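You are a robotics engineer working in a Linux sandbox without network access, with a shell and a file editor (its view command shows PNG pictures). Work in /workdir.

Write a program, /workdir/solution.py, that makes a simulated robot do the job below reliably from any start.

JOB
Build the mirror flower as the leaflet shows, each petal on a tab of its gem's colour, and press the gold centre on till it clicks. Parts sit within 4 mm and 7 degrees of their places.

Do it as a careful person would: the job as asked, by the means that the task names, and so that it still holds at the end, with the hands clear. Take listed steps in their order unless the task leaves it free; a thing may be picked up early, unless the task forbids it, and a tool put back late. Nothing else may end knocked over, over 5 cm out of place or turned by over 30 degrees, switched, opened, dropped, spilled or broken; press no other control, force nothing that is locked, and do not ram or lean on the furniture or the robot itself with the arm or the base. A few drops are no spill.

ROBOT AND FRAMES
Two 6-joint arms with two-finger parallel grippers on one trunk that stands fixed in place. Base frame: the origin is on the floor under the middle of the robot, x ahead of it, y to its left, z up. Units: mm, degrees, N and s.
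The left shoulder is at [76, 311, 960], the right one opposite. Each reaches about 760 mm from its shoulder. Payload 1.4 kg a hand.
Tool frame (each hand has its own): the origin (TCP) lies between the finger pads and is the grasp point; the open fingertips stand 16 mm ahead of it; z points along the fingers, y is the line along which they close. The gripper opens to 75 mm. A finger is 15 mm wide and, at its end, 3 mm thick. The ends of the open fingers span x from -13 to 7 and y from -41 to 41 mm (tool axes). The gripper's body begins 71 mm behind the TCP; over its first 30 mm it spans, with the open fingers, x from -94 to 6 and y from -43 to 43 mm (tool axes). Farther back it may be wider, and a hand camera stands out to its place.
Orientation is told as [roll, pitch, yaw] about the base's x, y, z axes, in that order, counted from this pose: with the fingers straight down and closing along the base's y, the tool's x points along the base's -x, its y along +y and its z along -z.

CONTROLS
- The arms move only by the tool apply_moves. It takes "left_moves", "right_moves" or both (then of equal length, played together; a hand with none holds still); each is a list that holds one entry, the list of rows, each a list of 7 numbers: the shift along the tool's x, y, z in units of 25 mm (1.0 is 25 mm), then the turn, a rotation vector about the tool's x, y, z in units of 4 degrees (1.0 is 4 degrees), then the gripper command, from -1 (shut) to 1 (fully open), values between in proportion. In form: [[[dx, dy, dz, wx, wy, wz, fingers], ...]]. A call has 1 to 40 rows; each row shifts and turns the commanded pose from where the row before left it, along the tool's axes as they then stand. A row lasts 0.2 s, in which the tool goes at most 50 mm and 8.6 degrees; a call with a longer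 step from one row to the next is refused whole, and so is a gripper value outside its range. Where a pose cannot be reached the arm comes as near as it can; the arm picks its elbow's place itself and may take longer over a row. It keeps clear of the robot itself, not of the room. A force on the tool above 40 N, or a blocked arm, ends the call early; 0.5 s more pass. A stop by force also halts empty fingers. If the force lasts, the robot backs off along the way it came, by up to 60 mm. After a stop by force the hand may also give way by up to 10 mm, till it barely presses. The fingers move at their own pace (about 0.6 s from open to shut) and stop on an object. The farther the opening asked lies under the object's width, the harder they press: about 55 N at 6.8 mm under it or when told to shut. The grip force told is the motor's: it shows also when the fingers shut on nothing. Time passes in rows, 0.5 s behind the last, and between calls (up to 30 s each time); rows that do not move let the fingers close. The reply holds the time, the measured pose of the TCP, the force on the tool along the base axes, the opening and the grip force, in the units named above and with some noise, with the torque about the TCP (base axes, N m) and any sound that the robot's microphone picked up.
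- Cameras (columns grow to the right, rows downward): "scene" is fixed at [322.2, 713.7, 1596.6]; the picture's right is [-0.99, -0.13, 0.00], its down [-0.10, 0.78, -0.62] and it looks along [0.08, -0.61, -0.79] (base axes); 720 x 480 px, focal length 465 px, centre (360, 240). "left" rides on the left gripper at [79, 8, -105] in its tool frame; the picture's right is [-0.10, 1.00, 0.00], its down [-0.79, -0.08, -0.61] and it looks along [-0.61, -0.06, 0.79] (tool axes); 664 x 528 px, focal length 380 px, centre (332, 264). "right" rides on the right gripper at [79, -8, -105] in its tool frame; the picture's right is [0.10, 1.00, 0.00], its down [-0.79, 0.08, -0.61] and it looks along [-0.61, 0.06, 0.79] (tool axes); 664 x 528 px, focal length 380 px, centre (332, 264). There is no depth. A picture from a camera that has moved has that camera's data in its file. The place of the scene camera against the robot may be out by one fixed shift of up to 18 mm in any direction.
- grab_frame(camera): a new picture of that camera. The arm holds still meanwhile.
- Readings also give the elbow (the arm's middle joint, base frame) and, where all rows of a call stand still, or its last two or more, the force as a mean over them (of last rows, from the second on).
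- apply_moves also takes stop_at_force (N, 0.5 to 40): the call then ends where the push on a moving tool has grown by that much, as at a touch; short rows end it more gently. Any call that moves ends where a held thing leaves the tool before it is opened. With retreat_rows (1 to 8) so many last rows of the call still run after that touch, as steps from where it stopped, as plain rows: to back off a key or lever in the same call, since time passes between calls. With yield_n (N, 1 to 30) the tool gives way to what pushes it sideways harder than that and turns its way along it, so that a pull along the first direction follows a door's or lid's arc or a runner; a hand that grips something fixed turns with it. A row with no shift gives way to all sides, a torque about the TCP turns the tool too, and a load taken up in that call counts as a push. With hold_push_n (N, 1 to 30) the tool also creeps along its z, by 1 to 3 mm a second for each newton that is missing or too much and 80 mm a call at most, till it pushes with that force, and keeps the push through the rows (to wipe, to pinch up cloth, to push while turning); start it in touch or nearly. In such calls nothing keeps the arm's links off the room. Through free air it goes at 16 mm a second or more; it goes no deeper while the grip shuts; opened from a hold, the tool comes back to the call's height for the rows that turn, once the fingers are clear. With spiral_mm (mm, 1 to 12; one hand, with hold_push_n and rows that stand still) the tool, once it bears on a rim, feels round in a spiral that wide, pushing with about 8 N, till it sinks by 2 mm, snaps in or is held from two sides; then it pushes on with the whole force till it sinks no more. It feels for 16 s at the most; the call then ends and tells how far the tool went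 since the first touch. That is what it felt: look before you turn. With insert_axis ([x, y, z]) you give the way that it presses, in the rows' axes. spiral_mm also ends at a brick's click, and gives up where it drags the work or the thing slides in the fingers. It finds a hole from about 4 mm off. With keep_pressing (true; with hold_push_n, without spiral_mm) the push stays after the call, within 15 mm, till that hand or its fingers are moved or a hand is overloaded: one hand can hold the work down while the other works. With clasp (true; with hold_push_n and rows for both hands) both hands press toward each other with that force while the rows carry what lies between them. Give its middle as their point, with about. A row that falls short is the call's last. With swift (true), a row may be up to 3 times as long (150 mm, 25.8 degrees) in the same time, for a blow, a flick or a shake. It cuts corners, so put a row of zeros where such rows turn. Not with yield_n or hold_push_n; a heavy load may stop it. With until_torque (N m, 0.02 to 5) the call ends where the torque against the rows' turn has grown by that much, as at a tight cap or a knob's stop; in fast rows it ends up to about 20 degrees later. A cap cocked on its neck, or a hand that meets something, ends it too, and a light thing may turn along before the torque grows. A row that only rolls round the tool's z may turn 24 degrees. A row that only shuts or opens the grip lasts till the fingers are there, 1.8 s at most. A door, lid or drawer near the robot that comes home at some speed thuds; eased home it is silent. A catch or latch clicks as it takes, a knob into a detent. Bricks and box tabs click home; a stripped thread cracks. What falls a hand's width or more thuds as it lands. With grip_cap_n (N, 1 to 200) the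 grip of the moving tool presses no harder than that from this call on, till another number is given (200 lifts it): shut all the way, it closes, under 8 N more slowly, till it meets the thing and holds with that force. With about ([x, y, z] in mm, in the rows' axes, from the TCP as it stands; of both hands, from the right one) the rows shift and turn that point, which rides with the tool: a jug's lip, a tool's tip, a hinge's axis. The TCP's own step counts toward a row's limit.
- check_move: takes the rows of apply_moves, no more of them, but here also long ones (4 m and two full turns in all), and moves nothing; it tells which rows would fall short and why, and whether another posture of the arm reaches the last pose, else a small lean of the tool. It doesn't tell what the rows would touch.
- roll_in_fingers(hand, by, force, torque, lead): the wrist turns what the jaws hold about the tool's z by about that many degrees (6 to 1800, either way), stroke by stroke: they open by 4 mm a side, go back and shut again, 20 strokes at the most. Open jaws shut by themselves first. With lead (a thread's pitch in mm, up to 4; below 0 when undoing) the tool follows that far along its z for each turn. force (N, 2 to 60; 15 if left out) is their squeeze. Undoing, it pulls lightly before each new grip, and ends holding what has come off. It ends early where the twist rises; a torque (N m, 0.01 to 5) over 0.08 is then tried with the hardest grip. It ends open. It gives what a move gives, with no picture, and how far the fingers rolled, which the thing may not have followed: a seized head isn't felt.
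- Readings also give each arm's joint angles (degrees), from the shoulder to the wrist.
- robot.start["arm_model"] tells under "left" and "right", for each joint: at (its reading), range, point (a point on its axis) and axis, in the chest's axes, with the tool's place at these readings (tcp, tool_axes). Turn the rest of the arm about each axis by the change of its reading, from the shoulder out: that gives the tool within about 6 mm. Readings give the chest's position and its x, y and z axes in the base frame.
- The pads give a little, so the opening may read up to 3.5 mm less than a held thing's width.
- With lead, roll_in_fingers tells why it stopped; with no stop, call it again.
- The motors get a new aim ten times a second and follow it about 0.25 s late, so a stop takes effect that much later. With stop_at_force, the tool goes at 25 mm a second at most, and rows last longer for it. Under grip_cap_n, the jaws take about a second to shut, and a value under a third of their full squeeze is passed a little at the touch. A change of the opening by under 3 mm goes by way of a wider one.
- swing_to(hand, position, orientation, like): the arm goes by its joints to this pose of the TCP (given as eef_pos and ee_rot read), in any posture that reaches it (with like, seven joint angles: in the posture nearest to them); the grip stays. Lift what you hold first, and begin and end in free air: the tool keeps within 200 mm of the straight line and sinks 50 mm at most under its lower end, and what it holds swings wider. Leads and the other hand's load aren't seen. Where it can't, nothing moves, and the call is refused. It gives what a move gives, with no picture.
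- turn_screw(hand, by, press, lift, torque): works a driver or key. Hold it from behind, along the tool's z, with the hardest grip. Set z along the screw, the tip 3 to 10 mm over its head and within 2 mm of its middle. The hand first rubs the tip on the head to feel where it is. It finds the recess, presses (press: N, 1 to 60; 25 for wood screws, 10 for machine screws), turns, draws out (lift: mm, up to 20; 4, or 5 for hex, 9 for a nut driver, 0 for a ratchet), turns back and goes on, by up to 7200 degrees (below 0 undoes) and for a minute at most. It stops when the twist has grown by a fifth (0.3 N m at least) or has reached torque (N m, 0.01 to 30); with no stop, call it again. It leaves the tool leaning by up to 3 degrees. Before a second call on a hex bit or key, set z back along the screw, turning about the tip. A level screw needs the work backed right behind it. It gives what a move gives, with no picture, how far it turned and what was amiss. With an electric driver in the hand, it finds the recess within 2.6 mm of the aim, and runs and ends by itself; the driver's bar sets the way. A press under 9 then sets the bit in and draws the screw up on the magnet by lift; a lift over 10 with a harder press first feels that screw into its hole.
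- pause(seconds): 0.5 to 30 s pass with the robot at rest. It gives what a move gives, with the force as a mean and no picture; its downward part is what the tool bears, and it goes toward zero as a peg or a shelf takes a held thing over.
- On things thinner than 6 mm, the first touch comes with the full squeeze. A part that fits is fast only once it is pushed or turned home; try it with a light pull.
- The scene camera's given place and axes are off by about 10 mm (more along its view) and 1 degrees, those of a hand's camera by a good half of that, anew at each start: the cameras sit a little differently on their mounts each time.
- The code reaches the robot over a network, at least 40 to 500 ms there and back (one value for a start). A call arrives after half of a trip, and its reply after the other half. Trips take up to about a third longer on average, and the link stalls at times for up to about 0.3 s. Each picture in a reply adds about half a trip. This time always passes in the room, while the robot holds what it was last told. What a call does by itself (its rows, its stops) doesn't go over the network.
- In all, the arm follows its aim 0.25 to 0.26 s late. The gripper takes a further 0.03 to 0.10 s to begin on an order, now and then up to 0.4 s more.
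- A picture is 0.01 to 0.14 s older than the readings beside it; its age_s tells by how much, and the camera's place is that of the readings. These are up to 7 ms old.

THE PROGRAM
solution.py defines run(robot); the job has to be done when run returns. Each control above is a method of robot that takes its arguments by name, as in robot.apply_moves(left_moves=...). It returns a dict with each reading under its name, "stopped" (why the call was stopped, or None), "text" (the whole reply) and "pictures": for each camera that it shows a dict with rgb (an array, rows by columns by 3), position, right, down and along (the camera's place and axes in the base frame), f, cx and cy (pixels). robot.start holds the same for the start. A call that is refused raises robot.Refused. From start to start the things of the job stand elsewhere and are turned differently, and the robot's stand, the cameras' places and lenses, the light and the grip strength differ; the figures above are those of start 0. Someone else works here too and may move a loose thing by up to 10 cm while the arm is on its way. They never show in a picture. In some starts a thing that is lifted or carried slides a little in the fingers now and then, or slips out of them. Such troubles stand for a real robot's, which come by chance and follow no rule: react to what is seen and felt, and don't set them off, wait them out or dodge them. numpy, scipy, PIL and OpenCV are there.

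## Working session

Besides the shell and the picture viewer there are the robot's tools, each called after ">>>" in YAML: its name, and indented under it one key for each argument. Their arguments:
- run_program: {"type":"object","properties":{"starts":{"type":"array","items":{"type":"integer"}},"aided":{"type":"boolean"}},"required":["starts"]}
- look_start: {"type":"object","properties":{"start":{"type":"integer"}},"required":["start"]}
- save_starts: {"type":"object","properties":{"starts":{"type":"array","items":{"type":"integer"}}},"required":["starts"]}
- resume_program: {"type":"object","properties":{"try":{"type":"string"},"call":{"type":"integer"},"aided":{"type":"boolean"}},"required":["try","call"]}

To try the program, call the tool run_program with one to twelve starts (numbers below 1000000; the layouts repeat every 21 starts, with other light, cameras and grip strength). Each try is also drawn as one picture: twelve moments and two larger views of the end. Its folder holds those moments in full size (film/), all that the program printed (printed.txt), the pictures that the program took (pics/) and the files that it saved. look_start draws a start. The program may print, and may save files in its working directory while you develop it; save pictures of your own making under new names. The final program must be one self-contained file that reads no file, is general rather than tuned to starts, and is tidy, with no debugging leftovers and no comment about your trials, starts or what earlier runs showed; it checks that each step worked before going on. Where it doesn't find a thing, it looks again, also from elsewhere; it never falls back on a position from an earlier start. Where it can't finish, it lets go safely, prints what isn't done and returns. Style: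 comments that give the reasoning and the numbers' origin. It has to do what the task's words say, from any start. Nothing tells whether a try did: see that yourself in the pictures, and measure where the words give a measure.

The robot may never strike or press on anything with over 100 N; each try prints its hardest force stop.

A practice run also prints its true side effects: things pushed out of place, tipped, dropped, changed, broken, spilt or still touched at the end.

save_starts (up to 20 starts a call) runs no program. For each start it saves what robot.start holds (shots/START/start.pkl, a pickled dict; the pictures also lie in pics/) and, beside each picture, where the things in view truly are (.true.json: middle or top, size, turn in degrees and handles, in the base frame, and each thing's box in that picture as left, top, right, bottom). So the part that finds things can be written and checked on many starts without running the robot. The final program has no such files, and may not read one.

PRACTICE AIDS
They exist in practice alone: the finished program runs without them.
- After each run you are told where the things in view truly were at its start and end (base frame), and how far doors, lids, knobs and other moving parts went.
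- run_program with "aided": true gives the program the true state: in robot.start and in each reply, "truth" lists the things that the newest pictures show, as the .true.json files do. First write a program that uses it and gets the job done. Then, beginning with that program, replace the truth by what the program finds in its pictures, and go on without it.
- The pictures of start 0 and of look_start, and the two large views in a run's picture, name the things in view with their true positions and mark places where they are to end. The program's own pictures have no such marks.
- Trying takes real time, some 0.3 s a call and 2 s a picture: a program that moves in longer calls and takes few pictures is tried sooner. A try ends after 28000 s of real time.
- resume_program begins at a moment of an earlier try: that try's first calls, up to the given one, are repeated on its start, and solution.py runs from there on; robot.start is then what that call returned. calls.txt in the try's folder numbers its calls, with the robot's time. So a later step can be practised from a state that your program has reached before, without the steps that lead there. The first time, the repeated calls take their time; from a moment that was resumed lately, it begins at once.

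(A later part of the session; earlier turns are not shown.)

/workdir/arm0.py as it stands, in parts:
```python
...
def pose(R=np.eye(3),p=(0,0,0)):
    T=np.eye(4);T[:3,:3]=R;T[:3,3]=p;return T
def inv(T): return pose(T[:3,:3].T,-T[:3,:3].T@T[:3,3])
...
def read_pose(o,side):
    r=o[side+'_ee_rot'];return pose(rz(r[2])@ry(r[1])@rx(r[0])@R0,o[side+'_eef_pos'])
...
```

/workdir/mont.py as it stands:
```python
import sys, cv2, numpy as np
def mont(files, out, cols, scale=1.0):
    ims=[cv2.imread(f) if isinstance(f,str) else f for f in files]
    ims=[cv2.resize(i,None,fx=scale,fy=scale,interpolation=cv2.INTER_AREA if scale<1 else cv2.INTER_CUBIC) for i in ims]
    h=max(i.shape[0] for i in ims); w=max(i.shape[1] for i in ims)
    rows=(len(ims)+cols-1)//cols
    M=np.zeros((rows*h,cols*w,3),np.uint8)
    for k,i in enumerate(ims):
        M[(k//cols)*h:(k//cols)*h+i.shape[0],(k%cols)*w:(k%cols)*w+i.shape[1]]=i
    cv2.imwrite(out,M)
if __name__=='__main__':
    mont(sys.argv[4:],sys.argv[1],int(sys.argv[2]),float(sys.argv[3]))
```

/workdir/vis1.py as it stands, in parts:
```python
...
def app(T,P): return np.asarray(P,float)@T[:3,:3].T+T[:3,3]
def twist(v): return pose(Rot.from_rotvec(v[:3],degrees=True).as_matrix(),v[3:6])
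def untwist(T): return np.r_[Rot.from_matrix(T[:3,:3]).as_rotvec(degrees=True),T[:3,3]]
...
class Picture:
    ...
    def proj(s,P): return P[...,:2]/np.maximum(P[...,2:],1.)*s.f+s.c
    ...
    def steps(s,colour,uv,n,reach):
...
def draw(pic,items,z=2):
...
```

View /workdir/v/fing0.png

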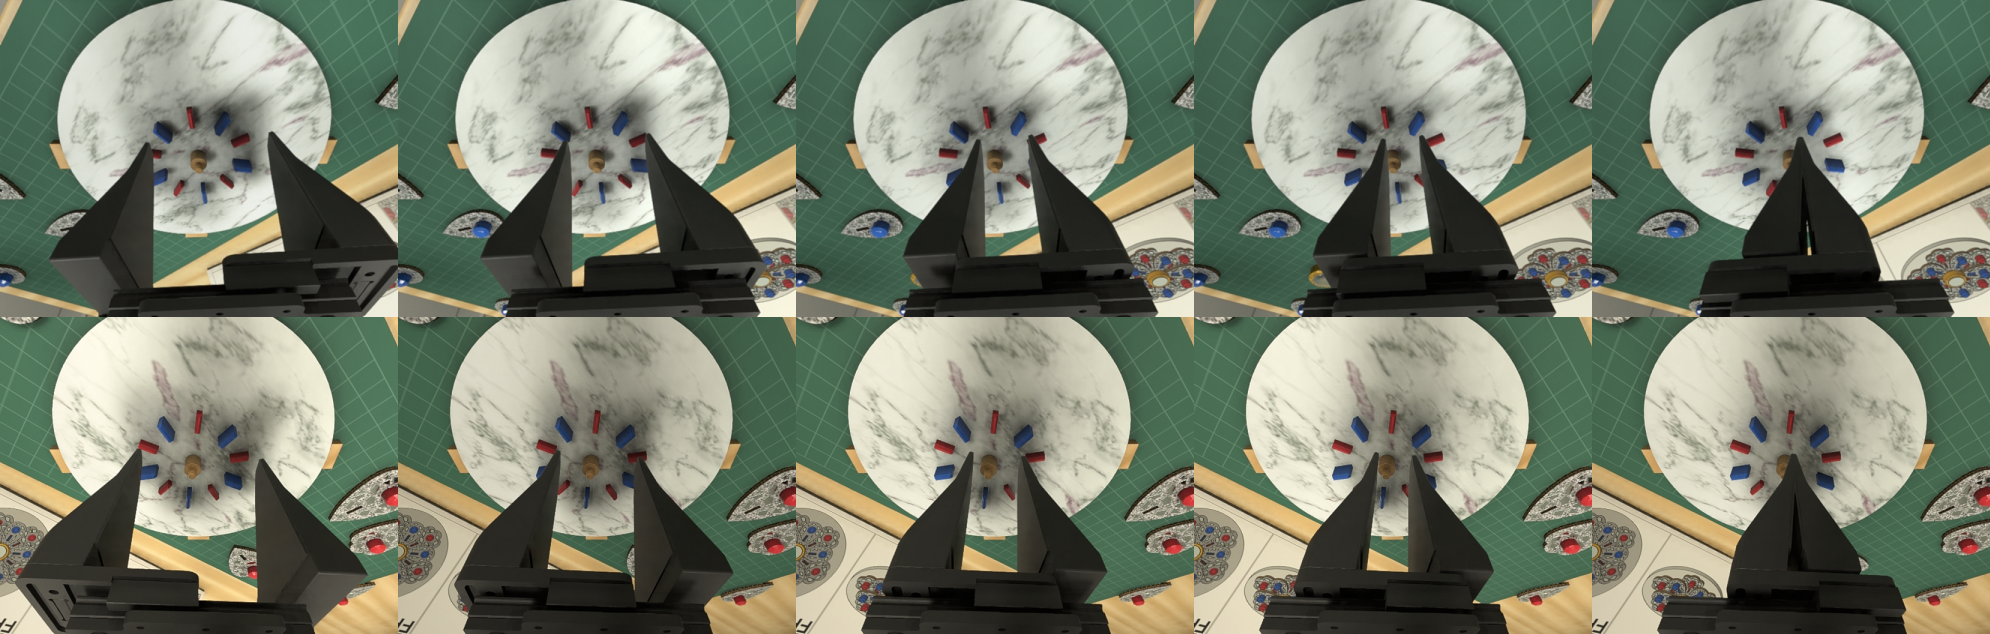

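View /workdir/v/other0.png

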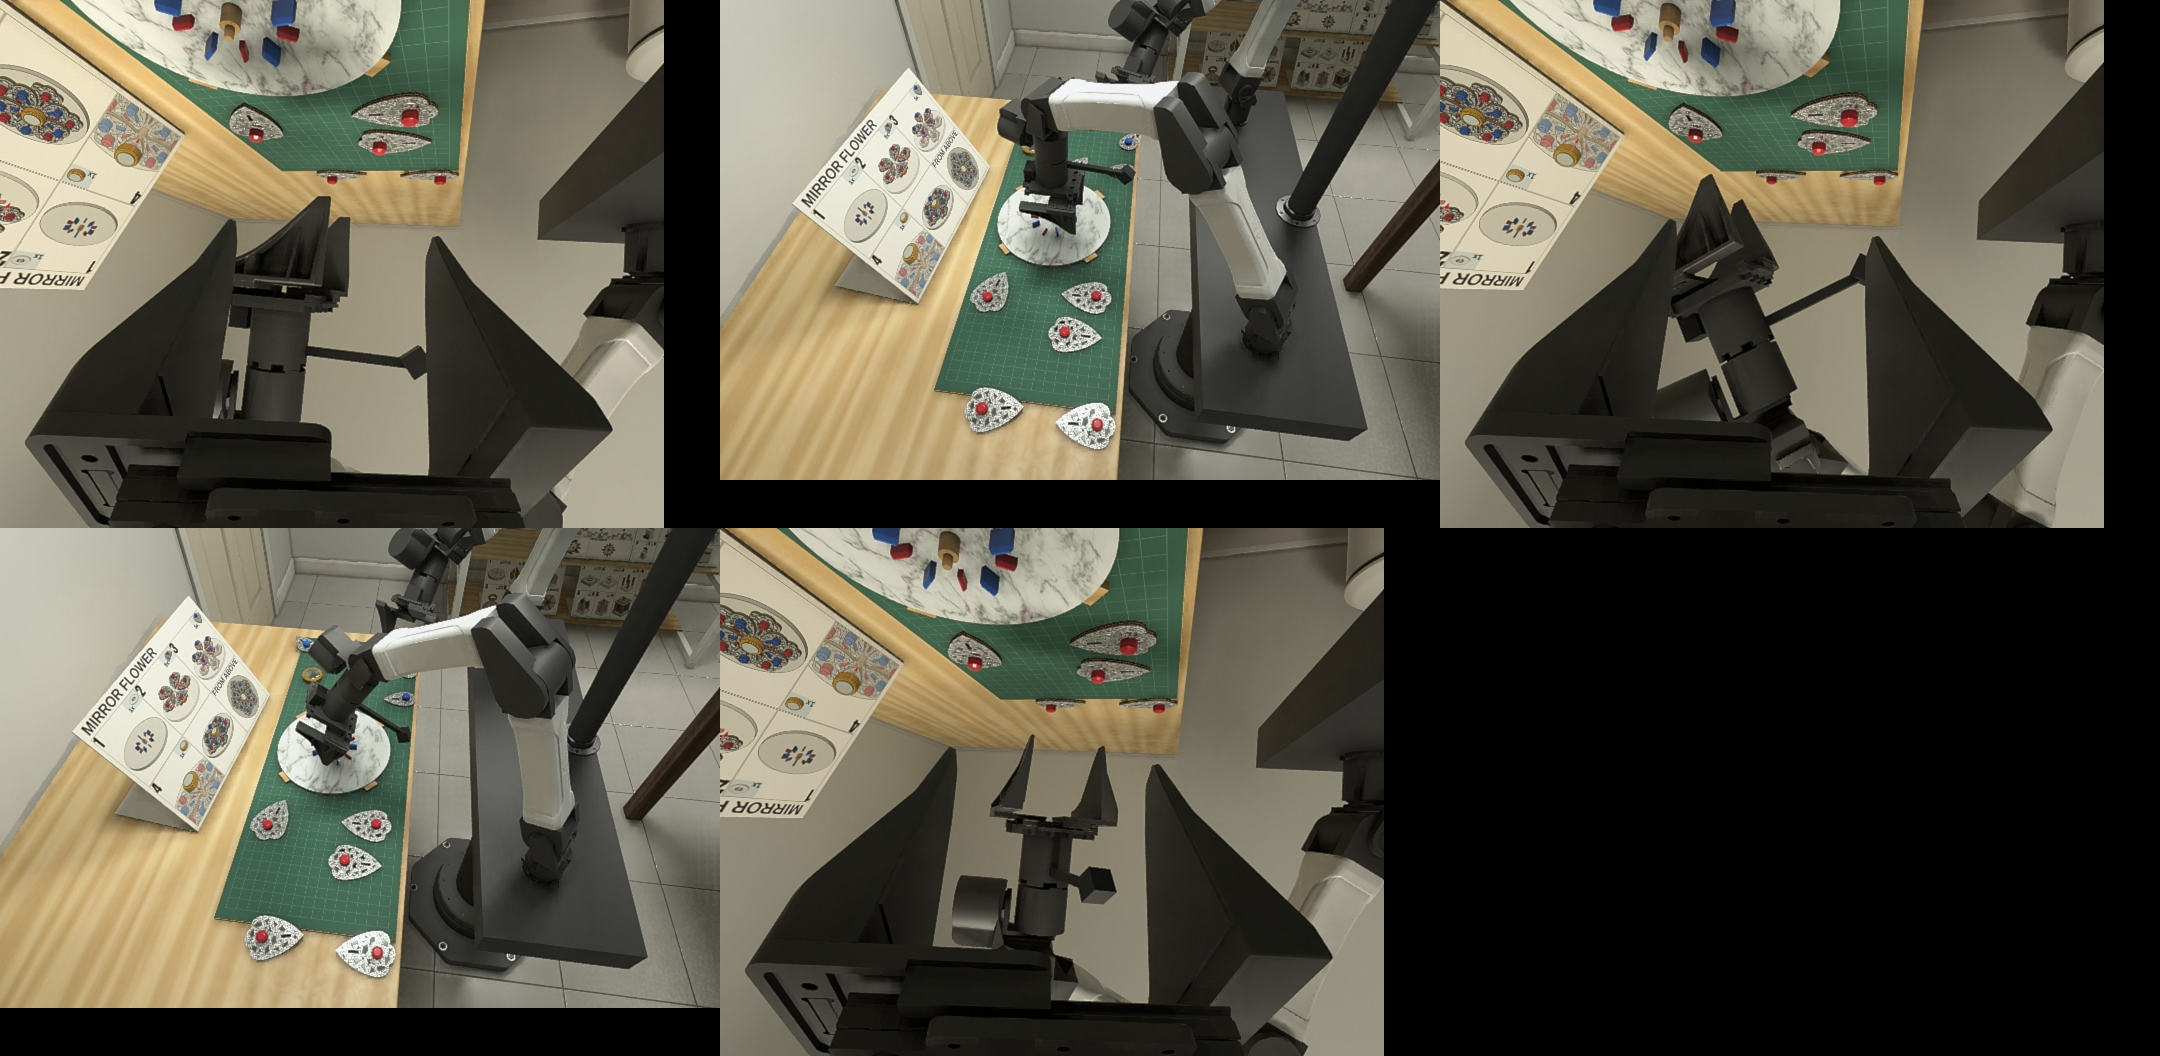

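```bash
cd /workdir; cat > t1.py <<'EOF'
from vis1 import *
from mont import mont
L=pickle.load(open('runs/006_start0/log.pkl','rb'))
P=[l['pic']['rgb'] for l in L if l['tag']=='fing']
ims=[]
for i in (0,3,5,8):
    im=P[i][190:450,60:620,::-1]
    im=np.uint8(255*(im/255.)**.55)
    im=cv2.resize(im,None,fx=1.8,fy=1.8,interpolation=cv2.INTER_CUBIC)
    ims.append(im)
mont(ims,'v/t.png',2)
ims=[]
for i,(u,v) in ((0,(248,240)),(0,(452,222)),(3,(313,234)),(3,(377,228)),(5,(232,222)),(5,(436,238)),(8,(305,226)),(4,(345,230))):
    im=P[i][v-15:v+65,u-40:u+40,::-1]
    im=np.uint8(255*(im/255.)**.55)
    ims.append(cv2.resize(im,None,fx=6,fy=6,interpolation=cv2.INTER_CUBIC))
mont(ims,'v/t2.png',4)
EOF
python3 t1.py
```

```text
(no output)
```

View /workdir/v/t.png

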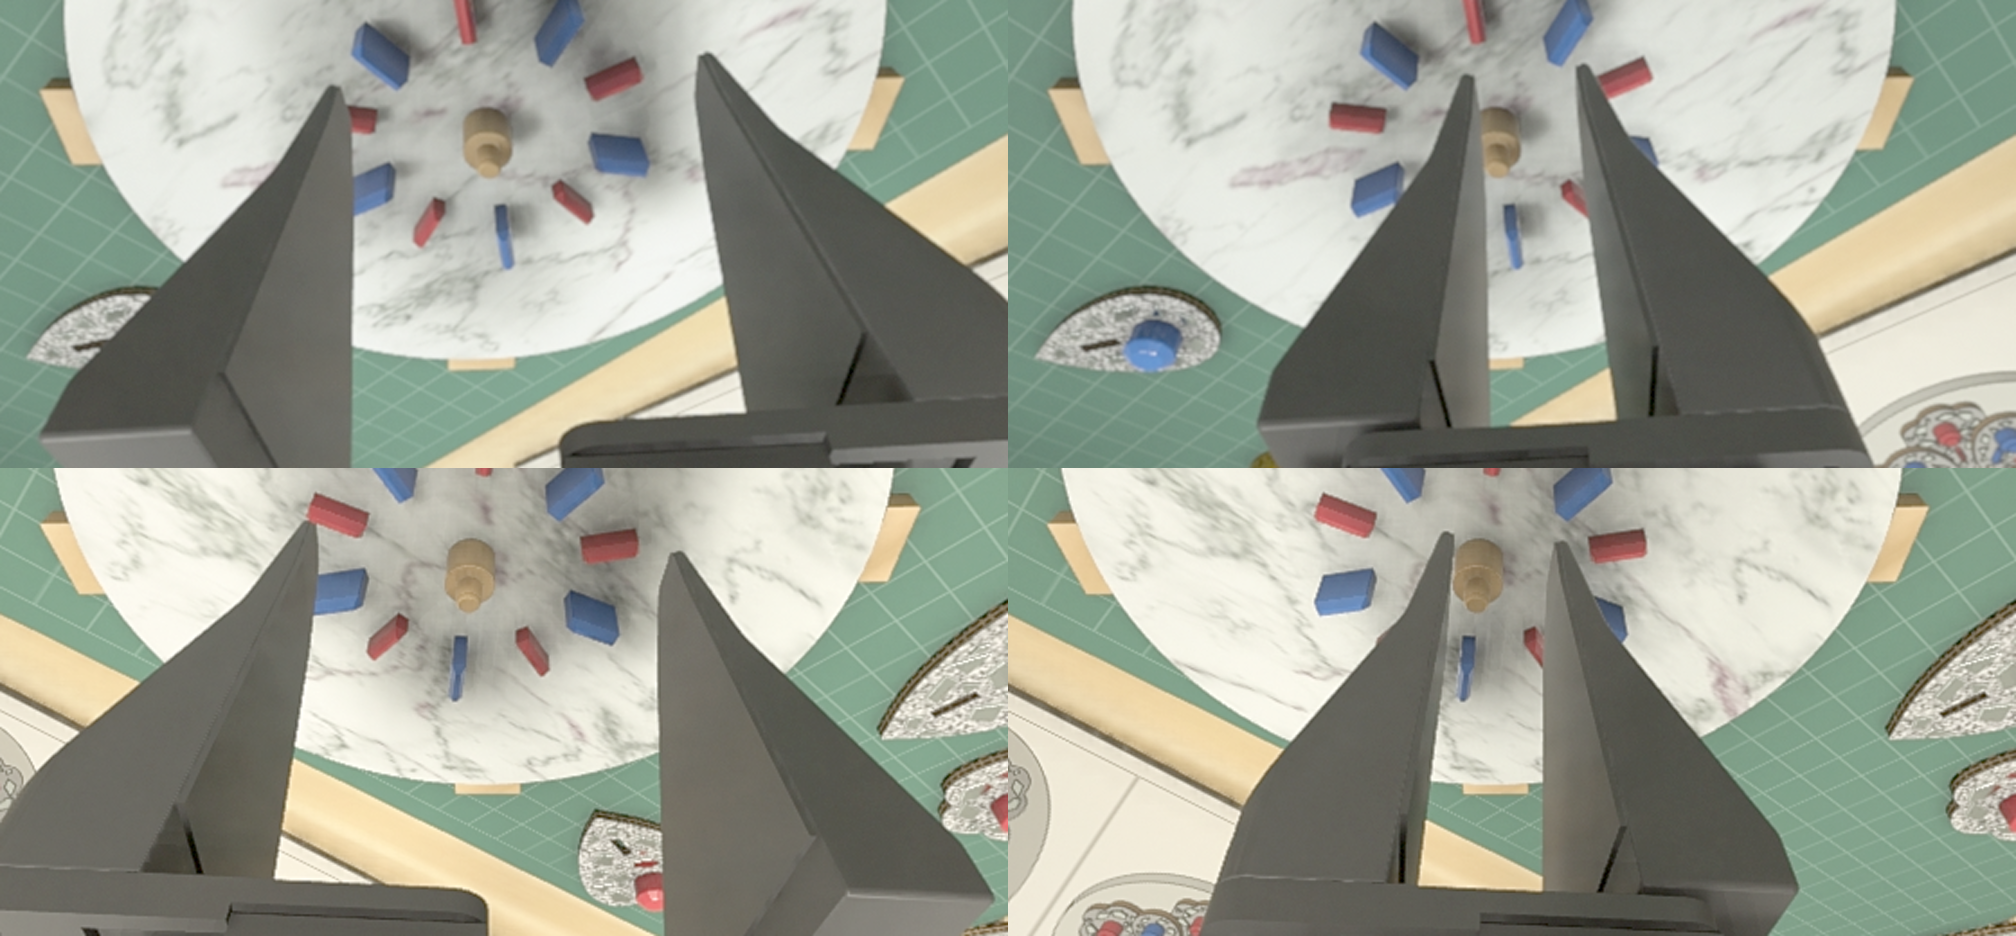

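View /workdir/v/t2.png

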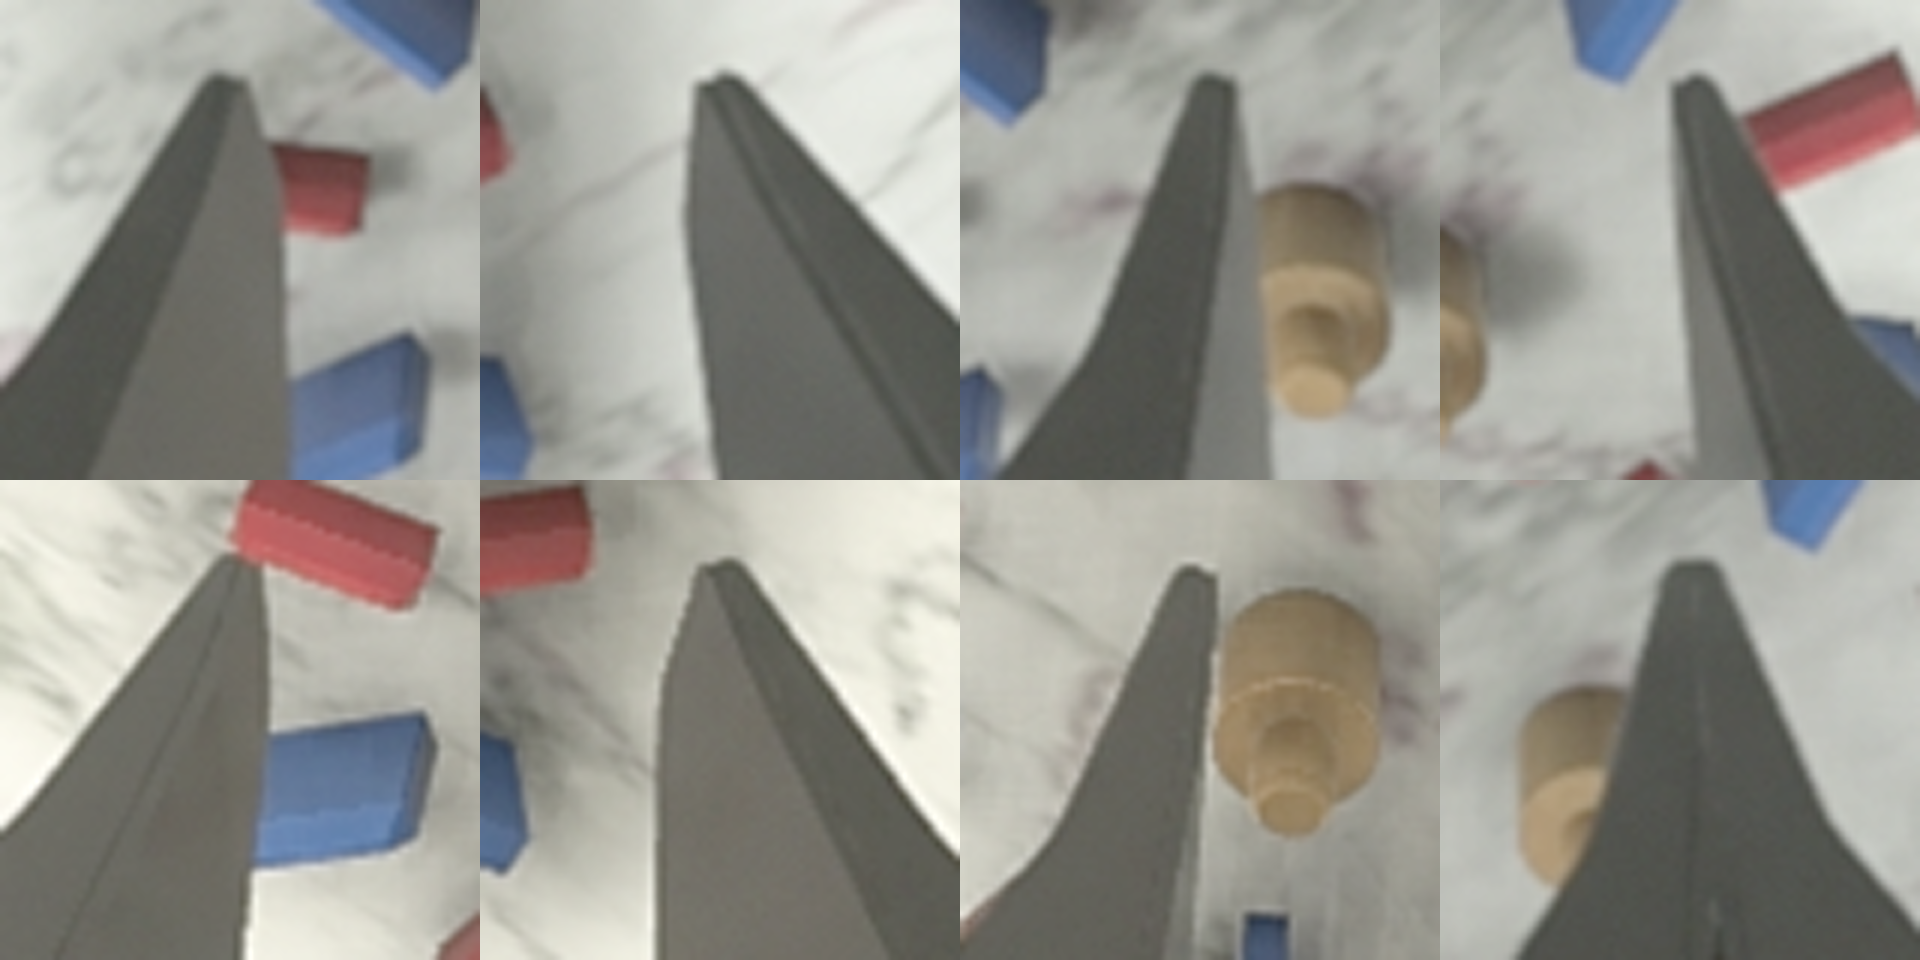

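```bash
cd /workdir; cat > ba_fing.py <<'EOF'
from vis1 import *
from mont import mont
from scipy.optimize import least_squares
from scipy.sparse import lil_matrix
np.set_printoptions(precision=2,suppress=True,linewidth=220)
cams=[]
for st in (0,2):
    L=pickle.load(open(f'runs/006_start{st}/log.pkl','rb'))
    for side in('left','right'):
        V=[]
        for i,l in enumerate(L):
            if l['tag']=='fing' and l['side']==side:
                p=Picture(l['pic'],np.ones(3,np.float32));M=inv(read_pose(L[i-1]['o'],side))@p.T
                V.append((p,L[i-1]['o'][side+'_width']))
        cams.append(dict(M=M,V=V,side=side,name=f'6_{st}'))
        print(side,untwist(M),[v[0].f for v in V][:1])
def nominal(s):
    z=np.array([-79.3,-7.8*s,104.6]);z/=np.linalg.norm(z);x=np.cross([0,0,-1],z)*-1;x/=np.linalg.norm(x)
    if x[1]<0:x=-x
    return pose(np.c_[x,np.cross(z,x),z],[79.3,7.8*s,-104.6])
print(untwist(nominal(1)),untwist(nominal(-1)))
# first guess by two-finger triangulation in the first view
p,w=cams[0]['V'][0];M=cams[0]['M']
p3,w3=cams[0]['V'][3]
def tri(obs):
    def r(x): return np.concatenate([p.proj(app(inv(M@twist(np.r_[0,0,0,x[-3:]])),[x[3*k],sg*(x[3*k+1]+ww/2),x[3*k+2]]))-uv for k,o in enumerate(obs) for sg,ww,uv in o]+[[x[0]-6,x[2]-16]])
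    return least_squares(r,np.zeros(3*len(obs)+3)).x.reshape(-1,3)
f=lambda u,v:np.array([60+u/1.8,190+v/1.8]);g=lambda u,v:f(u-1008,v)
obs=[[(-1,w,f(328,88)),(1,w,f(713,57)),(-1,w3,g(1462,77)),(1,w3,g(1590,68))],
 [(-1,w,f(340,90)),(1,w,f(700,57)),(-1,w3,g(1474,77)),(1,w3,g(1577,68))],
 [(-1,w,f(275,170)),(1,w,f(780,128)),(-1,w3,g(1430,163)),(1,w3,g(1635,148))],
 [(-1,w,f(72,380)),(-1,w3,g(1274,370)),(1,w3,g(1815,333))],
 [(-1,w,f(42,437)),(-1,w3,g(1258,422)),(1,w3,g(1843,400))],
 [(-1,w,f(350,125)),(1,w,f(696,92))],
 [(-1,w,f(352,420)),(1,w,f(743,385)),(-1,w3,g(1490,405)),(1,w3,g(1615,395))],
 ]
print(tri(obs))
pickle.dump(cams,open('fingcams.pkl','wb'))
EOF
python3 ba_fing.py
```

```text
left [ -28.39  -31.36   91.84   80.08    7.88 -104.61] [379.8]
right [ -30.56  -27.75   81.25   79.32   -7.84 -104.44] [379.8]
left [ -28.38  -31.41   91.77   79.57    7.02 -104.52] [379.8]
right [ -30.52  -27.65   81.12   78.98   -7.46 -104.43] [379.8]
[ -28.11  -31.01   91.88   79.3     7.8  -104.6 ] [ -30.22  -27.39   81.15   79.3    -7.8  -104.6 ]
[[  6.     2.99  16.  ]
 [  6.02   0.37  15.79]
 [  5.74   8.02 -10.04]
 [  8.25  24.03 -53.13]
 [  7.57  24.37 -60.8 ]
 [ -6.75   1.88  20.74]
 [-44.58   2.3  -28.6 ]
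 [ -6.41  -2.33  -2.25]]
```

```bash
cd /workdir; cat > ba_fing2.py <<'EOF'
from vis1 import *
from mont import mont
import glob
from scipy.optimize import least_squares
np.set_printoptions(precision=2,suppress=True,linewidth=220)
cams=pickle.load(open('fingcams.pkl','rb'))
MN={'left':twist(np.array([-28.385,-31.385,91.8,79.3,7.8,-104.6])),'right':twist(np.array([-30.54,-27.7,81.19,79.3,-7.8,-104.6]))}
for st in (0,5,15):
    L=pickle.load(open(f'runs/005_start{st}/log.pkl','rb'))
    for side in('left','right'):
        C=[l for l in L if 'pic' in l and l['side']==side]
        d=dict(C[0]['pic']);d['rgb']=np.uint8(np.percentile([l['pic']['rgb'] for l in C[::2]],80,axis=0))
        cams.append(dict(V=[(Picture(d,np.ones(3,np.float32)),75)],side=side,name=f'5_{st}'))
for st in range(20):
    if st in(0,2,5,15):continue
    S=pickle.load(open(f'shots/{st}/start.pkl','rb'))
    for side in('left','right'):
        cams.append(dict(V=[(Picture(S['pictures'][side],np.ones(3,np.float32)),75)],side=side,name=f's_{st}'))
V=np.array([[7,24.3,-61],[7,24,-53],[6,8,-10],[6,3,16],[6,.3,16],[-1,0,16],[-15,0,0],[-45,0,-35.]])
def pts(p,T,V,w,reach):
    out=[]
    for sg in(1,-1):
        X=(V+[0,w/2,0])*[1,sg,1];uv=p.proj(app(T,X))
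        for i in range(len(V)-1):
            if w<25 and i>=4: continue
            d=uv[i+1]-uv[i];l=np.linalg.norm(d);n=np.array([d[1],-d[0]])/l*-sg
            t=(np.arange(max(int(l/3),1))+.5)/max(int(l/3),1)
            q=uv[i]+t[:,None]*d;ok=q[:,1]<385;t=t[ok];q=q[ok]
            if not len(t):continue
            N=np.tile(n,(len(t),1));dd,qq=p.steps('black',q,N,reach)
            for a,b,c in zip(t,q+N*dd[:,None],qq):
                if c>.3: out.append([sg,i,a,*b,*n,w])
    return np.array(out)
def resid(p,T,V,E):
    i=E[:,1].astype(int);X=V[i]+(V[i+1]-V[i])*E[:,2:3];X[:,1]=(X[:,1]+E[:,7]/2)*E[:,0]
    return ((E[:,3:5]-p.proj(app(T,X)))*E[:,5:7]).sum(1)
SIG=np.array([.5,.5,.5,5,5,5])
def Tc(c,x): return inv(pose(p=x[3:6])@MN[c['side']]@twist(np.r_[x[:3],0,0,0]))
def fitcam(c,V,reaches):
    for reach in reaches:
        c['E']=np.concatenate([pts(p,Tc(c,c['x']),V,w,reach) for p,w in c['V']]);p=c['V'][0][0]
        r=least_squares(lambda x:np.r_[resid(p,Tc(c,x),V,c['E'])/max(reach/4,.5),x/SIG*.5],c['x'],loss='cauchy');c['x']=r.x
    c['r']=resid(p,Tc(c,c['x']),V,c['E'])
for c in cams:
    c['x']=np.zeros(6);fitcam(c,V,[40,30,20,10,5]);print(c['name'],c['side'],c['x'],len(c['r']),np.mean(abs(c['r'])<1.5).round(2))
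pickle.dump(cams,open('fingcams2.pkl','wb'))
good=[c for c in cams if np.mean(abs(c['r'])<2.5)>.6 and len(c['r'])>150];print(len(good))
from scipy.sparse import lil_matrix
V0=V.copy()
for it in range(4):
    n=V.size
    def res(x):
        W=x[:n].reshape(-1,3)
        return np.concatenate([resid(c['V'][0][0],Tc(c,x[n+6*k:n+6*k+6]),W,c['E'])/1.5 for k,c in enumerate(good)]+[(x[n:].reshape(-1,6)/SIG).ravel()*.7,((W-V0)/np.array([[5,5,5]]*3+[[5,5,.1]]+[[5,.3,3]]*2+[[10,.3,10]]*2)).ravel()])
    x=np.r_[V.ravel(),np.ravel([c['x'] for c in good])];m=len(res(x));S=lil_matrix((m,len(x)));S[:,:n]=1;a=0
    for k,c in enumerate(good): S[a:a+len(c['E']),n+6*k:n+6*k+6]=1;a+=len(c['E'])
    for k in range(6*len(good)): S[a+k,n+k]=1
    r=least_squares(res,x,jac_sparsity=S,loss='soft_l1',f_scale=.5,max_nfev=25,x_scale='jac');V=r.x[:n].reshape(-1,3)
    for k,c in enumerate(good): c['x']=r.x[n+6*k:n+6*k+6];fitcam(c,V,[4,3])
    print(V.tolist().__repr__()[:0],V,np.median(np.concatenate([abs(c['r']) for c in good])))
for c in good: print(c['name'],c['side'],c['x'],len(c['r']),np.median(abs(c['r'])).round(2))
print(np.mean([c['x'] for c in good],0),np.std([c['x'] for c in good],0))
pickle.dump((V,good),open('fing3.pkl','wb'))
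ims=[]
for c in good[:2]:
    for p,w in (c['V'][0],c['V'][2]):
        ims.append(draw(p,[([('face','black',(V+[0,w/2,0])*[1,sg,1]) for sg in(1,-1)],Tc(c,c['x']),None)],2)[380:900,150:1200])
mont(ims,'v/t.png',2)
EOF
time python3 ba_fing2.py
```

```text
6_0 left [ 1.19 -0.23  0.23  2.32 -5.51 -3.02] 985 0.78
6_0 right [ 0.86  0.88  0.08  2.56 -3.28 -3.38] 971 0.77
6_2 left [ 0.51  0.14  0.05 -8.54  3.61  6.23] 1073 0.76
6_2 right [ 0.46  0.69  0.29 -6.26 -1.84  4.97] 1066 0.76
5_0 left [ 0.77 -1.01  0.59  3.09 -3.18 -3.6 ] 256 0.89
5_0 right [ 0.48  1.66 -0.24  3.   -5.56 -3.68] 254 0.95
5_5 left [-0.19 -1.33  0.88  5.06 10.8  -9.43] 253 0.92
5_5 right [ 0.42  0.35  0.19 -7.98  3.95  9.08] 273 0.96
5_15 left [ 1.   -1.16  0.4   3.79  3.28 -0.97] 239 0.95
5_15 right [ 0.5   0.5   0.09 -6.31  3.57  4.48] 280 0.95
s_1 left [-0.69 -1.69  0.38 -4.75 10.34 -1.67] 285 0.88
s_1 right [-0.09  2.01 -0.84 -4.92 -5.47  0.65] 286 0.87
s_3 left [ 0.28 -0.32  0.07  1.23  4.17  3.86] 246 0.93
s_3 right [-0.36 -0.23 -0.59 -6.81  9.05  8.64] 267 0.96
s_4 left [ 0.52 -1.36  0.94 -0.42  6.2  -3.28] 265 0.92
s_4 right [ 0.39  0.47 -0.33 -2.19 -1.46  2.47] 265 0.91
s_6 left [ 0.07 -0.75  0.33 11.62 11.25 -4.55] 220 0.92
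s_6 right [ 0.05  2.01 -0.66 -0.07 -1.94 -2.15] 268 0.88
s_7 left [-0.28 -1.61  0.41  3.31  7.9  -7.68] 263 0.89
s_7 right [ 0.02 -0.27 -0.6  -0.59  0.09  0.29] 266 0.85
s_8 left [ 0.41 -0.18 -0.35  5.72  0.15 -0.42] 240 0.91
s_8 right [ 0.87  0.65  0.15  0.67 -5.72  0.74] 249 0.9
s_9 left [-0.06 -2.11  1.53 -3.56  6.9   0.66] 278 0.86
s_9 right [ 0.07  1.67 -0.91 -3.74 -4.92 -5.82] 279 0.87
s_10 left [ 0.65 -0.84 -0.11  1.99 -4.87  2.9 ] 247 0.97
s_10 right [ 0.    0.63  0.49  2.17 -4.02 -0.98] 256 0.92
s_11 left [ 0.33 -1.87  0.44  0.79  3.   -8.44] 266 0.88
s_11 right [-0.22  2.27 -0.47 -1.16 -2.1  -3.83] 275 0.87
s_12 left [ 0.04 -0.13  0.37 -9.62 -3.54  9.59] 280 0.94
s_12 right [  0.21   1.52   0.34   1.22 -12.6   -5.35] 264 0.92
s_13 left [ 0.54 -1.27  0.14  3.09  3.76 -3.83] 254 0.91
s_13 right [  0.24  -0.25  -0.36 -11.72  -4.82   7.97] 300 0.85
s_14 left [ 0.7  -1.93  0.1   1.33  6.19 -7.28] 264 0.91
s_14 right [ 0.18  1.97 -0.63  2.73 -7.23 -8.03] 241 0.89
s_16 left [-0.28 -0.31  0.07 -6.27 -5.52  7.99] 272 0.97
s_16 right [ 0.22  1.38 -0.45  5.54 -2.47 -9.07] 253 0.9
s_17 left [-0.02 -2.36  0.55 -4.49 12.69 -3.42] 278 0.89
s_17 right [ 0.59  1.32 -1.31 -2.85 -4.93 -2.63] 274 0.87
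s_18 left [-0.21 -1.62  0.42 -7.84  7.15  0.7 ] 292 0.85
s_18 right [-0.23  1.14 -0.77  0.83 -6.54 -3.32] 265 0.9
s_19 left [-0.43 -2.29  0.47 -2.01  4.02 -1.97] 279 0.87
s_19 right [  0.29   2.09  -0.75  -3.08 -11.59  -3.65] 271 0.87
42
 [[  5.95  21.79  10.16]
 [  7.93  22.15 -49.55]
 [  7.06   7.03 -10.56]
 [  7.21   2.2   15.92]
 [  5.84   0.05  17.07]
 [ -3.26  -0.12  17.14]
 [-14.66  -0.14   5.64]
 [-52.16   1.96 -36.58]] 0.14260315401588303
 [[  11.12   22.55 -140.08]
 [   7.81   22.29  -49.57]
 [   7.31    6.95  -11.2 ]
 [   7.21    2.22   15.99]
 [   6.02   -0.09   16.61]
 [  -4.03   -0.14   16.67]
 [ -15.82   -0.17    3.99]
 [ -39.17    1.41  -22.12]] 0.14639983776677218
 [[  1.02  23.57 -61.06]
 [  7.85  22.43 -48.96]
 [  7.59   7.01 -11.1 ]
 [  7.59   2.19  15.99]
 [  6.34  -0.08  16.7 ]
 [ -3.78  -0.18  16.48]
 [-15.98  -0.17   3.27]
 [-41.34   1.51 -24.82]] 0.1055290845561927
 [[  8.46  23.87 -61.15]
 [  7.96  22.14 -49.12]
 [  7.5    6.97 -11.34]
 [  7.36   2.23  15.99]
 [  6.03  -0.02  16.83]
 [ -4.11  -0.13  16.49]
 [-16.44  -0.14   2.91]
 [-19.65   0.07  -0.58]] 0.1438848857496826
6_0 left [ 0.74  0.16  0.13  2.55 -6.39 -0.81] 828 0.41
6_0 right [ 0.37  0.23  0.28  3.12 -1.62 -1.51] 827 0.47
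6_2 left [ 0.17  0.58  0.02 -8.27  2.6   8.14] 912 0.41
6_2 right [-0.13  0.17  0.37 -5.71 -0.68  7.15] 914 0.34
5_0 left [ 0.61 -0.07  0.24  2.97 -5.75 -0.81] 200 0.08
5_0 right [ 0.21  0.76 -0.02  3.27 -3.09 -1.02] 202 0.09
5_5 left [-0.52  0.07  0.5   5.89  6.89 -7.08] 192 0.13
5_5 right [ 0.14  0.34  0.1  -7.99  3.9  11.95] 221 0.07
5_15 left [ 0.7  -0.58  0.31  3.91  1.75  1.78] 196 0.09
5_15 right [ 0.21  0.33  0.06 -6.19  3.93  7.11] 226 0.08
s_1 left [-0.87  0.05 -0.08 -3.99  5.78  0.68] 217 0.14
s_1 right [-0.11  0.05 -0.19 -4.6  -0.31  3.19] 219 0.11
s_3 left [-0.03  0.07  0.08  1.27  3.19  6.62] 201 0.12
s_3 right [-0.63 -0.13 -0.63 -6.83  8.75 11.4 ] 211 0.07
s_4 left [ 0.41  0.01  0.54 -0.15  2.49 -0.74] 204 0.11
s_4 right [ 0.16 -0.05 -0.26 -2.18 -0.13  5.27] 214 0.1
s_6 left [-0.42  0.27  0.07 12.31  8.42 -1.8 ] 179 0.11
s_6 right [-0.    0.11  0.08 -0.03  3.24  0.67] 207 0.09
s_7 left [-0.61 -0.13 -0.    4.04  3.82 -5.2 ] 199 0.13
s_7 right [-0.18 -0.6  -0.67 -0.77  0.87  3.27] 206 0.1
s_8 left [ 0.13 -0.13 -0.19  5.51  0.1   2.53] 191 0.1
s_8 right [ 0.59  0.22  0.15  0.66 -4.57  3.74] 202 0.17
s_9 left [-0.16 -0.12  0.88 -3.06  1.67  3.3 ] 214 0.11
s_9 right [-0.04  0.14 -0.52 -3.42 -0.84 -3.21] 210 0.1
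s_10 left [ 0.38 -0.64 -0.14  1.87 -5.35  5.66] 201 0.07
s_10 right [-0.3   0.07  0.56  2.3  -2.53  1.81] 205 0.1
s_11 left [ 0.17 -0.14 -0.17  1.21 -1.82 -6.02] 199 0.2
s_11 right [-0.26  0.31  0.24 -1.05  3.2  -1.17] 208 0.11
s_12 left [-0.26 -0.07  0.45 -9.56 -3.61 12.43] 225 0.05
s_12 right [-0.08  0.19  0.68  2.   -8.95 -3.09] 204 0.12
s_13 left [ 0.27 -0.4  -0.09  3.35  1.38 -1.22] 201 0.15
s_13 right [  0.1   -0.61  -0.47 -11.84  -3.97  11.05] 234 0.08
s_14 left [ 0.48 -0.23 -0.45  1.91  1.51 -4.81] 200 0.1
s_14 right [-0.45 -0.14  0.02  4.03 -1.53 -5.09] 174 0.13
s_16 left [-0.6  -0.28  0.13 -6.2  -5.51 10.77] 218 0.05
s_16 right [ 0.01  0.07  0.    5.77  1.23 -6.45] 194 0.11
s_17 left [-0.28 -0.53  0.07 -3.42  7.88 -1.27] 211 0.14
s_17 right [ 0.51 -0.3  -0.79 -2.62 -0.59  0.15] 210 0.13
s_18 left [-0.25  0.1  -0.03 -7.45  2.7   3.17] 222 0.1
s_18 right [-0.4  -0.22 -0.36  1.17 -2.84 -0.73] 204 0.1
s_19 left [-0.51 -0.34 -0.21 -1.7  -1.24  0.61] 212 0.09
s_19 right [ 0.1   0.82 -0.47 -2.49 -8.18 -1.28] 208 0.13
[-0.02 -0.01  0.   -0.72  0.14  1.65] [0.39 0.33 0.37 4.91 4.26 5.19]
real	1m18.716s
user	1m35.033s
sys	0m5.255s
```

```bash
cd /workdir; cat > t1.py <<'EOF'
exec(open('ba_fing2.py').read().split("for st in (0,5,15)")[0])
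src=open('ba_fing2.py').read()
exec(src[src.index('def pts'):src.index('for c in cams:\n    c[')])
V,good=pickle.load(open('fing3.pkl','rb'))
for c in good[:2]:
    E=c['E'];r=c['r']
    for w in sorted(set(E[:,7])):
        print(w,*[np.array([np.median(r[m]) if (m:=(E[:,7]==w)&(E[:,0]==sg)&(E[:,1]==i)).any() else np.nan for i in range(7)]) for sg in(1,-1)])
EOF
python3 t1.py; python3 an4.py | grep -A1 "off+sag+fr+gain" | cut -c1-300
```

```text
0.0 [-1.89 -1.97 -1.89 -0.03   nan   nan   nan] [-0.51 -1.68 -1.7  -0.42   nan   nan   nan]
20.9 [ 0.93  0.88  0.81 -0.27   nan   nan   nan] [ 2.05  0.97  0.88 -0.46   nan   nan   nan]
29.9 [ 0.21  0.64  0.62 -0.22 -0.09 -0.16 -0.42] [ 1.57  0.61  0.68 -0.25 -0.3  -0.37 -0.4 ]
49.1 [-1.26 -0.12  0.01 -0.21 -0.06  0.12  0.01] [ 0.12 -0.16 -0.08 -1.28  0.01  0.08  0.06]
74.8 [-1.98 -0.2  -0.07 -0.2  -0.07 -0.17 -0.17] [  nan -0.38 -0.19 -0.2  -0.26 -0.07 -0.05]
0.1 [-0.32 -1.75 -1.77 -0.33   nan   nan   nan] [-1.73 -2.63 -2.27 -0.09   nan   nan   nan]
21.1 [ 1.98  0.58  0.5  -0.16   nan   nan   nan] [ 0.92  0.44  0.56 -0.14   nan   nan   nan]
29.9 [ 1.78  0.63  0.73 -0.47 -0.85 -0.48 -0.33] [ 0.78  0.47  0.57 -0.15 -0.06 -0.33 -0.45]
49.0 [ 0.63 -0.01  0.21 -1.83 -0.58 -0.18 -0.12] [-0.7  -0.03  0.17  0.13  0.04 -0.08 -0.24]
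75.0 [-0.69 -0.69 -0.41 -0.76 -0.45 -0.05 -0.07] [-1.52 -0.33 -0.01  0.09 -0.03  0.03 -0.15]
   off+sag+fr+gain rms [0.06 0.07 0.08 0.24 0.32 0.23] stair [0.03 0.02 0.05 0.15 0.39 0.13]
       [ 0.28  0.68 -1.25  1.14  1.55 -1.02] [0.   0.01 0.14 0.14 0.21 0.  ] [-0.46 -0.06 -0.02 -0.05 -0.11 -0.05] [-0.44 -0.17 -0.   -0.06 -0.07 -0.05] [-0.18  0.62  0.29  3.37 -5.73 -2.55] [ 0.   -0.    0.    2.89 -0.82  0.01]
--
   off+sag+fr+gain rms [0.06 0.05 0.09 0.26 0.32 0.28] stair 
       [ 0.46 -1.55  1.97 -2.01  1.19 -0.81] [ 0.    0.11 -0.25  0.13 -0.04 -0.  ] [-0.43 -0.05 -0.05 -0.05 -0.13 -0.03] [-0.1  -0.99 -0.62 -0.54  0.   -0.08] [-0.4   0.24 -0.05  3.42 -1.21 -3.8 ] [ 0.   -0.   -0.   -5.75  1.03 -0.88]
--
   off+sag+fr+gain rms [0.07 0.08 0.05 0.27 0.42 0.16] stair [0.02 0.04 0.05 0.18 0.42 0.2 ]
       [-0.33  1.81 -1.79  1.7  -0.36 -1.2 ] [ 0.   -0.09  0.22  0.15  0.09 -0.  ] [-0.4  -0.07 -0.03 -0.06 -0.14 -0.08] [-0.87  0.51  0.09 -0.   -0.25 -0.08] [ -0.39  -0.62  -0.07   4.58   6.55 -10.16] [-0.   -0.   -0.    4.   -0.25  0.49]
--
   off+sag+fr+gain rms [0.08 0.08 0.14 0.29 0.35 0.37] stair 
       [ 0.14 -0.25  0.07  0.85  1.8  -0.77] [-0.    0.09 -0.01  0.32 -0.14  0.  ] [-0.46 -0.06  0.   -0.05 -0.12 -0.1 ] [-0.32 -0.65  0.01  0.19  0.19 -0.03] [-0.36  0.2  -0.22 -8.19  4.28  9.05] [-0.   -0.   -0.    4.    2.42  0.98]
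--
   off+sag+fr+gain rms [0.05 0.05 0.12 0.38 0.27 0.39] stair [0.03 0.02 0.08 0.15 0.63 0.14]
       [-0.24 -0.79  1.63 -1.3  -1.09 -4.53] [ 0.    0.07 -0.14  0.11 -0.12 -0.  ] [-0.42 -0.05 -0.02 -0.03 -0.18 -0.1 ] [-0.17 -0.69 -0.5  -0.33  0.09 -0.01] [ 0.23  0.72  0.49  4.48  0.41 -0.22] [-0.    0.    0.   -2.16  0.23 -0.63]
--
   off+sag+fr+gain rms [0.09 0.07 0.09 0.32 0.33 0.27] stair 
       [ 0.43  0.41  0.03  0.62  2.34 -0.22] [-0.    0.03 -0.16  1.25 -0.27 -0.  ] [-0.52 -0.06 -0.02 -0.06 -0.13 -0.08] [-0.55 -0.21  0.24  0.9  -0.47 -0.03] [-0.23  0.14 -0.16 -6.41  4.43  4.56] [ 0.    0.   -0.    1.56  2.34 -0.45]
```

```bash
cd /workdir; cat > ba_fing3.py <<'EOF'
exec(open('ba_fing2.py').read().split("for st in (0,5,15)")[0])
src=open('ba_fing2.py').read()
exec(src[src.index('def pts'):src.index('for c in cams:\n    c[')])
V,good=pickle.load(open('fing3.pkl','rb'))
for c in good[:4]: c['V']=c['V'][:4]
good=good[:26]
V[0]=[8,22.5,-60];V[7]=[-45,0,-29]
HE=np.array([[3.37,-5.73,-2.55],[3.42,-1.21,-3.8],[4.58,6.55,-10.16],[-8.19,4.28,9.05],[4.48,.41,-.22],[-6.41,4.43,4.56]])
V0=V.copy()
def gn(res,x,its=6):
    for _ in range(its):
        r=res(x);J=np.array([(res(x+1e-4*e)-r)/1e-4 for e in np.eye(len(x))]).T
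        w=1/(1+(r/.4)**2);w[-(len(x)+18):]=1
        x=x-np.linalg.solve(J.T@(J*w[:,None]),J.T@(w*r))
    return x
for c in good: fitcam(c,V,[4,3])
for it in range(3):
    n=V.size
    def res(x):
        W=x[:n].reshape(-1,3);C=x[n:].reshape(-1,6)
        return np.concatenate([resid(c['V'][0][0],Tc(c,C[k]),W,c['E'])/1. for k,c in enumerate(good)]+[(C/SIG).ravel()*.7,(C[4:10,3:]-HE).ravel()/1.,((W-V0)/np.array([[1,3,.1]]+[[5,5,5]]*3+[[5,.1,3]]*2+[[5,.1,5],[.1,.1,10]])).ravel()])
    x=gn(res,np.r_[V.ravel(),np.ravel([c['x'] for c in good])],4);V=x[:n].reshape(-1,3)
    for k,c in enumerate(good): c['x']=x[n+6*k:n+6*k+6];fitcam(c,V,[3])
    print(V.round(2).tolist(),np.median(np.concatenate([abs(c['r']) for c in good])))
for c in good[:10]: print(c['name'],c['side'],c['x'],len(c['r']),np.median(abs(c['r'])).round(2))
print(np.mean([c['x'] for c in good],0),np.std([c['x'] for c in good],0))
for c in good[:2]:
    E=c['E'];r=c['r']
    for w in sorted(set(E[:,7])):
        print(w,*[np.array([np.median(r[m]) if (m:=(E[:,7]==w)&(E[:,0]==sg)&(E[:,1]==i)).any() else np.nan for i in range(7)]) for sg in(1,-1)])
pickle.dump((V,good),open('fing4.pkl','wb'))
EOF
time python3 ba_fing3.py
```

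```text
[[5.43, 24.45, -60.0], [6.84, 23.19, -50.45], [6.92, 7.45, -12.86], [7.04, 2.49, 14.44], [6.12, -0.0, 14.46], [-3.89, -0.18, 13.88], [-13.53, 0.05, 4.56], [-44.99, 0.58, -37.79]] 0.1354689003363272
[[5.09, 24.74, -60.0], [6.85, 23.16, -50.46], [6.94, 7.44, -12.96], [7.02, 2.49, 14.41], [6.12, -0.01, 14.38], [-3.86, -0.17, 13.86], [-16.58, 0.07, 1.37], [-44.99, 0.73, -38.03]] 0.12046275192653402
[[5.08, 24.7, -59.99], [6.78, 23.16, -50.5], [6.85, 7.43, -12.99], [6.92, 2.49, 14.4], [6.0, -0.0, 14.37], [-3.89, -0.2, 13.75], [-16.95, 0.1, 1.18], [-44.98, 0.73, -38.39]] 0.11859471316239897
6_0 left [ 0.59  0.08  0.18  2.91 -6.15 -2.94] 861 0.2
6_0 right [ 0.23  0.58  0.15  3.28 -2.59 -3.34] 851 0.16
6_2 left [ 0.06  0.34  0.02 -8.15  3.18  6.08] 946 0.13
6_2 right [-0.22  0.42  0.34 -5.61 -1.29  5.08] 936 0.22
5_0 left [ 0.59 -0.09  0.24  3.07 -5.7  -3.23] 255 0.07
5_0 right [ 0.24  0.92 -0.01  3.23 -3.51 -3.38] 253 0.08
5_5 left [-0.52 -0.24  0.54  5.82  7.76 -9.34] 251 0.13
5_5 right [ 0.12  0.46  0.09 -7.95  3.58  9.41] 272 0.07
5_15 left [ 0.67 -0.86  0.35  3.94  2.51 -0.54] 240 0.1
5_15 right [ 0.21  0.42  0.06 -6.17  3.7   4.57] 278 0.07
[ 0.01  0.02  0.07 -0.11  1.08  0.06] [0.4  0.4  0.36 4.85 4.4  4.56]
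20.9 [ 0.91  0.2   0.32 -0.08   nan   nan   nan] [ 1.17  0.17  0.31 -0.15   nan   nan   nan]
29.9 [ 0.47  0.14  0.22 -0.05 -0.09  0.07 -0.84] [ 0.97  0.04  0.28  0.03 -0.24 -0.18 -0.65]
49.1 [-0.41 -0.22 -0.17 -0.11 -0.05  0.26 -0.25] [ 0.03 -0.28 -0.24 -1.1   0.13  0.2  -0.12]
74.8 [-0.41  0.06 -0.02 -0.07  0.04 -0.07 -0.1 ] [  nan  0.01 -0.04  0.12 -0.05  0.01 -0.01]
21.1 [ 1.26 -0.07  0.04  0.41   nan   nan   nan] [ 1.01 -0.01  0.2   0.18   nan   nan   nan]
29.9 [ 1.42  0.16  0.33  0.09 -0.48 -0.29 -0.64] [ 0.93  0.13  0.27  0.13 -0.17 -0.11 -1.04]
49.0 [ 0.89 -0.02  0.07 -1.25 -0.12 -0.01 -0.05] [ 0.24 -0.09 -0.05  0.38  0.05  0.2  -0.64]
75.0 [ 0.12 -0.07 -0.06 -0.03  0.03  0.04  0.42] [-0.47 -0.15 -0.18  0.26  0.19  0.35 -0.15]
real	0m31.298s
user	0m26.658s
sys	0m3.147s
```

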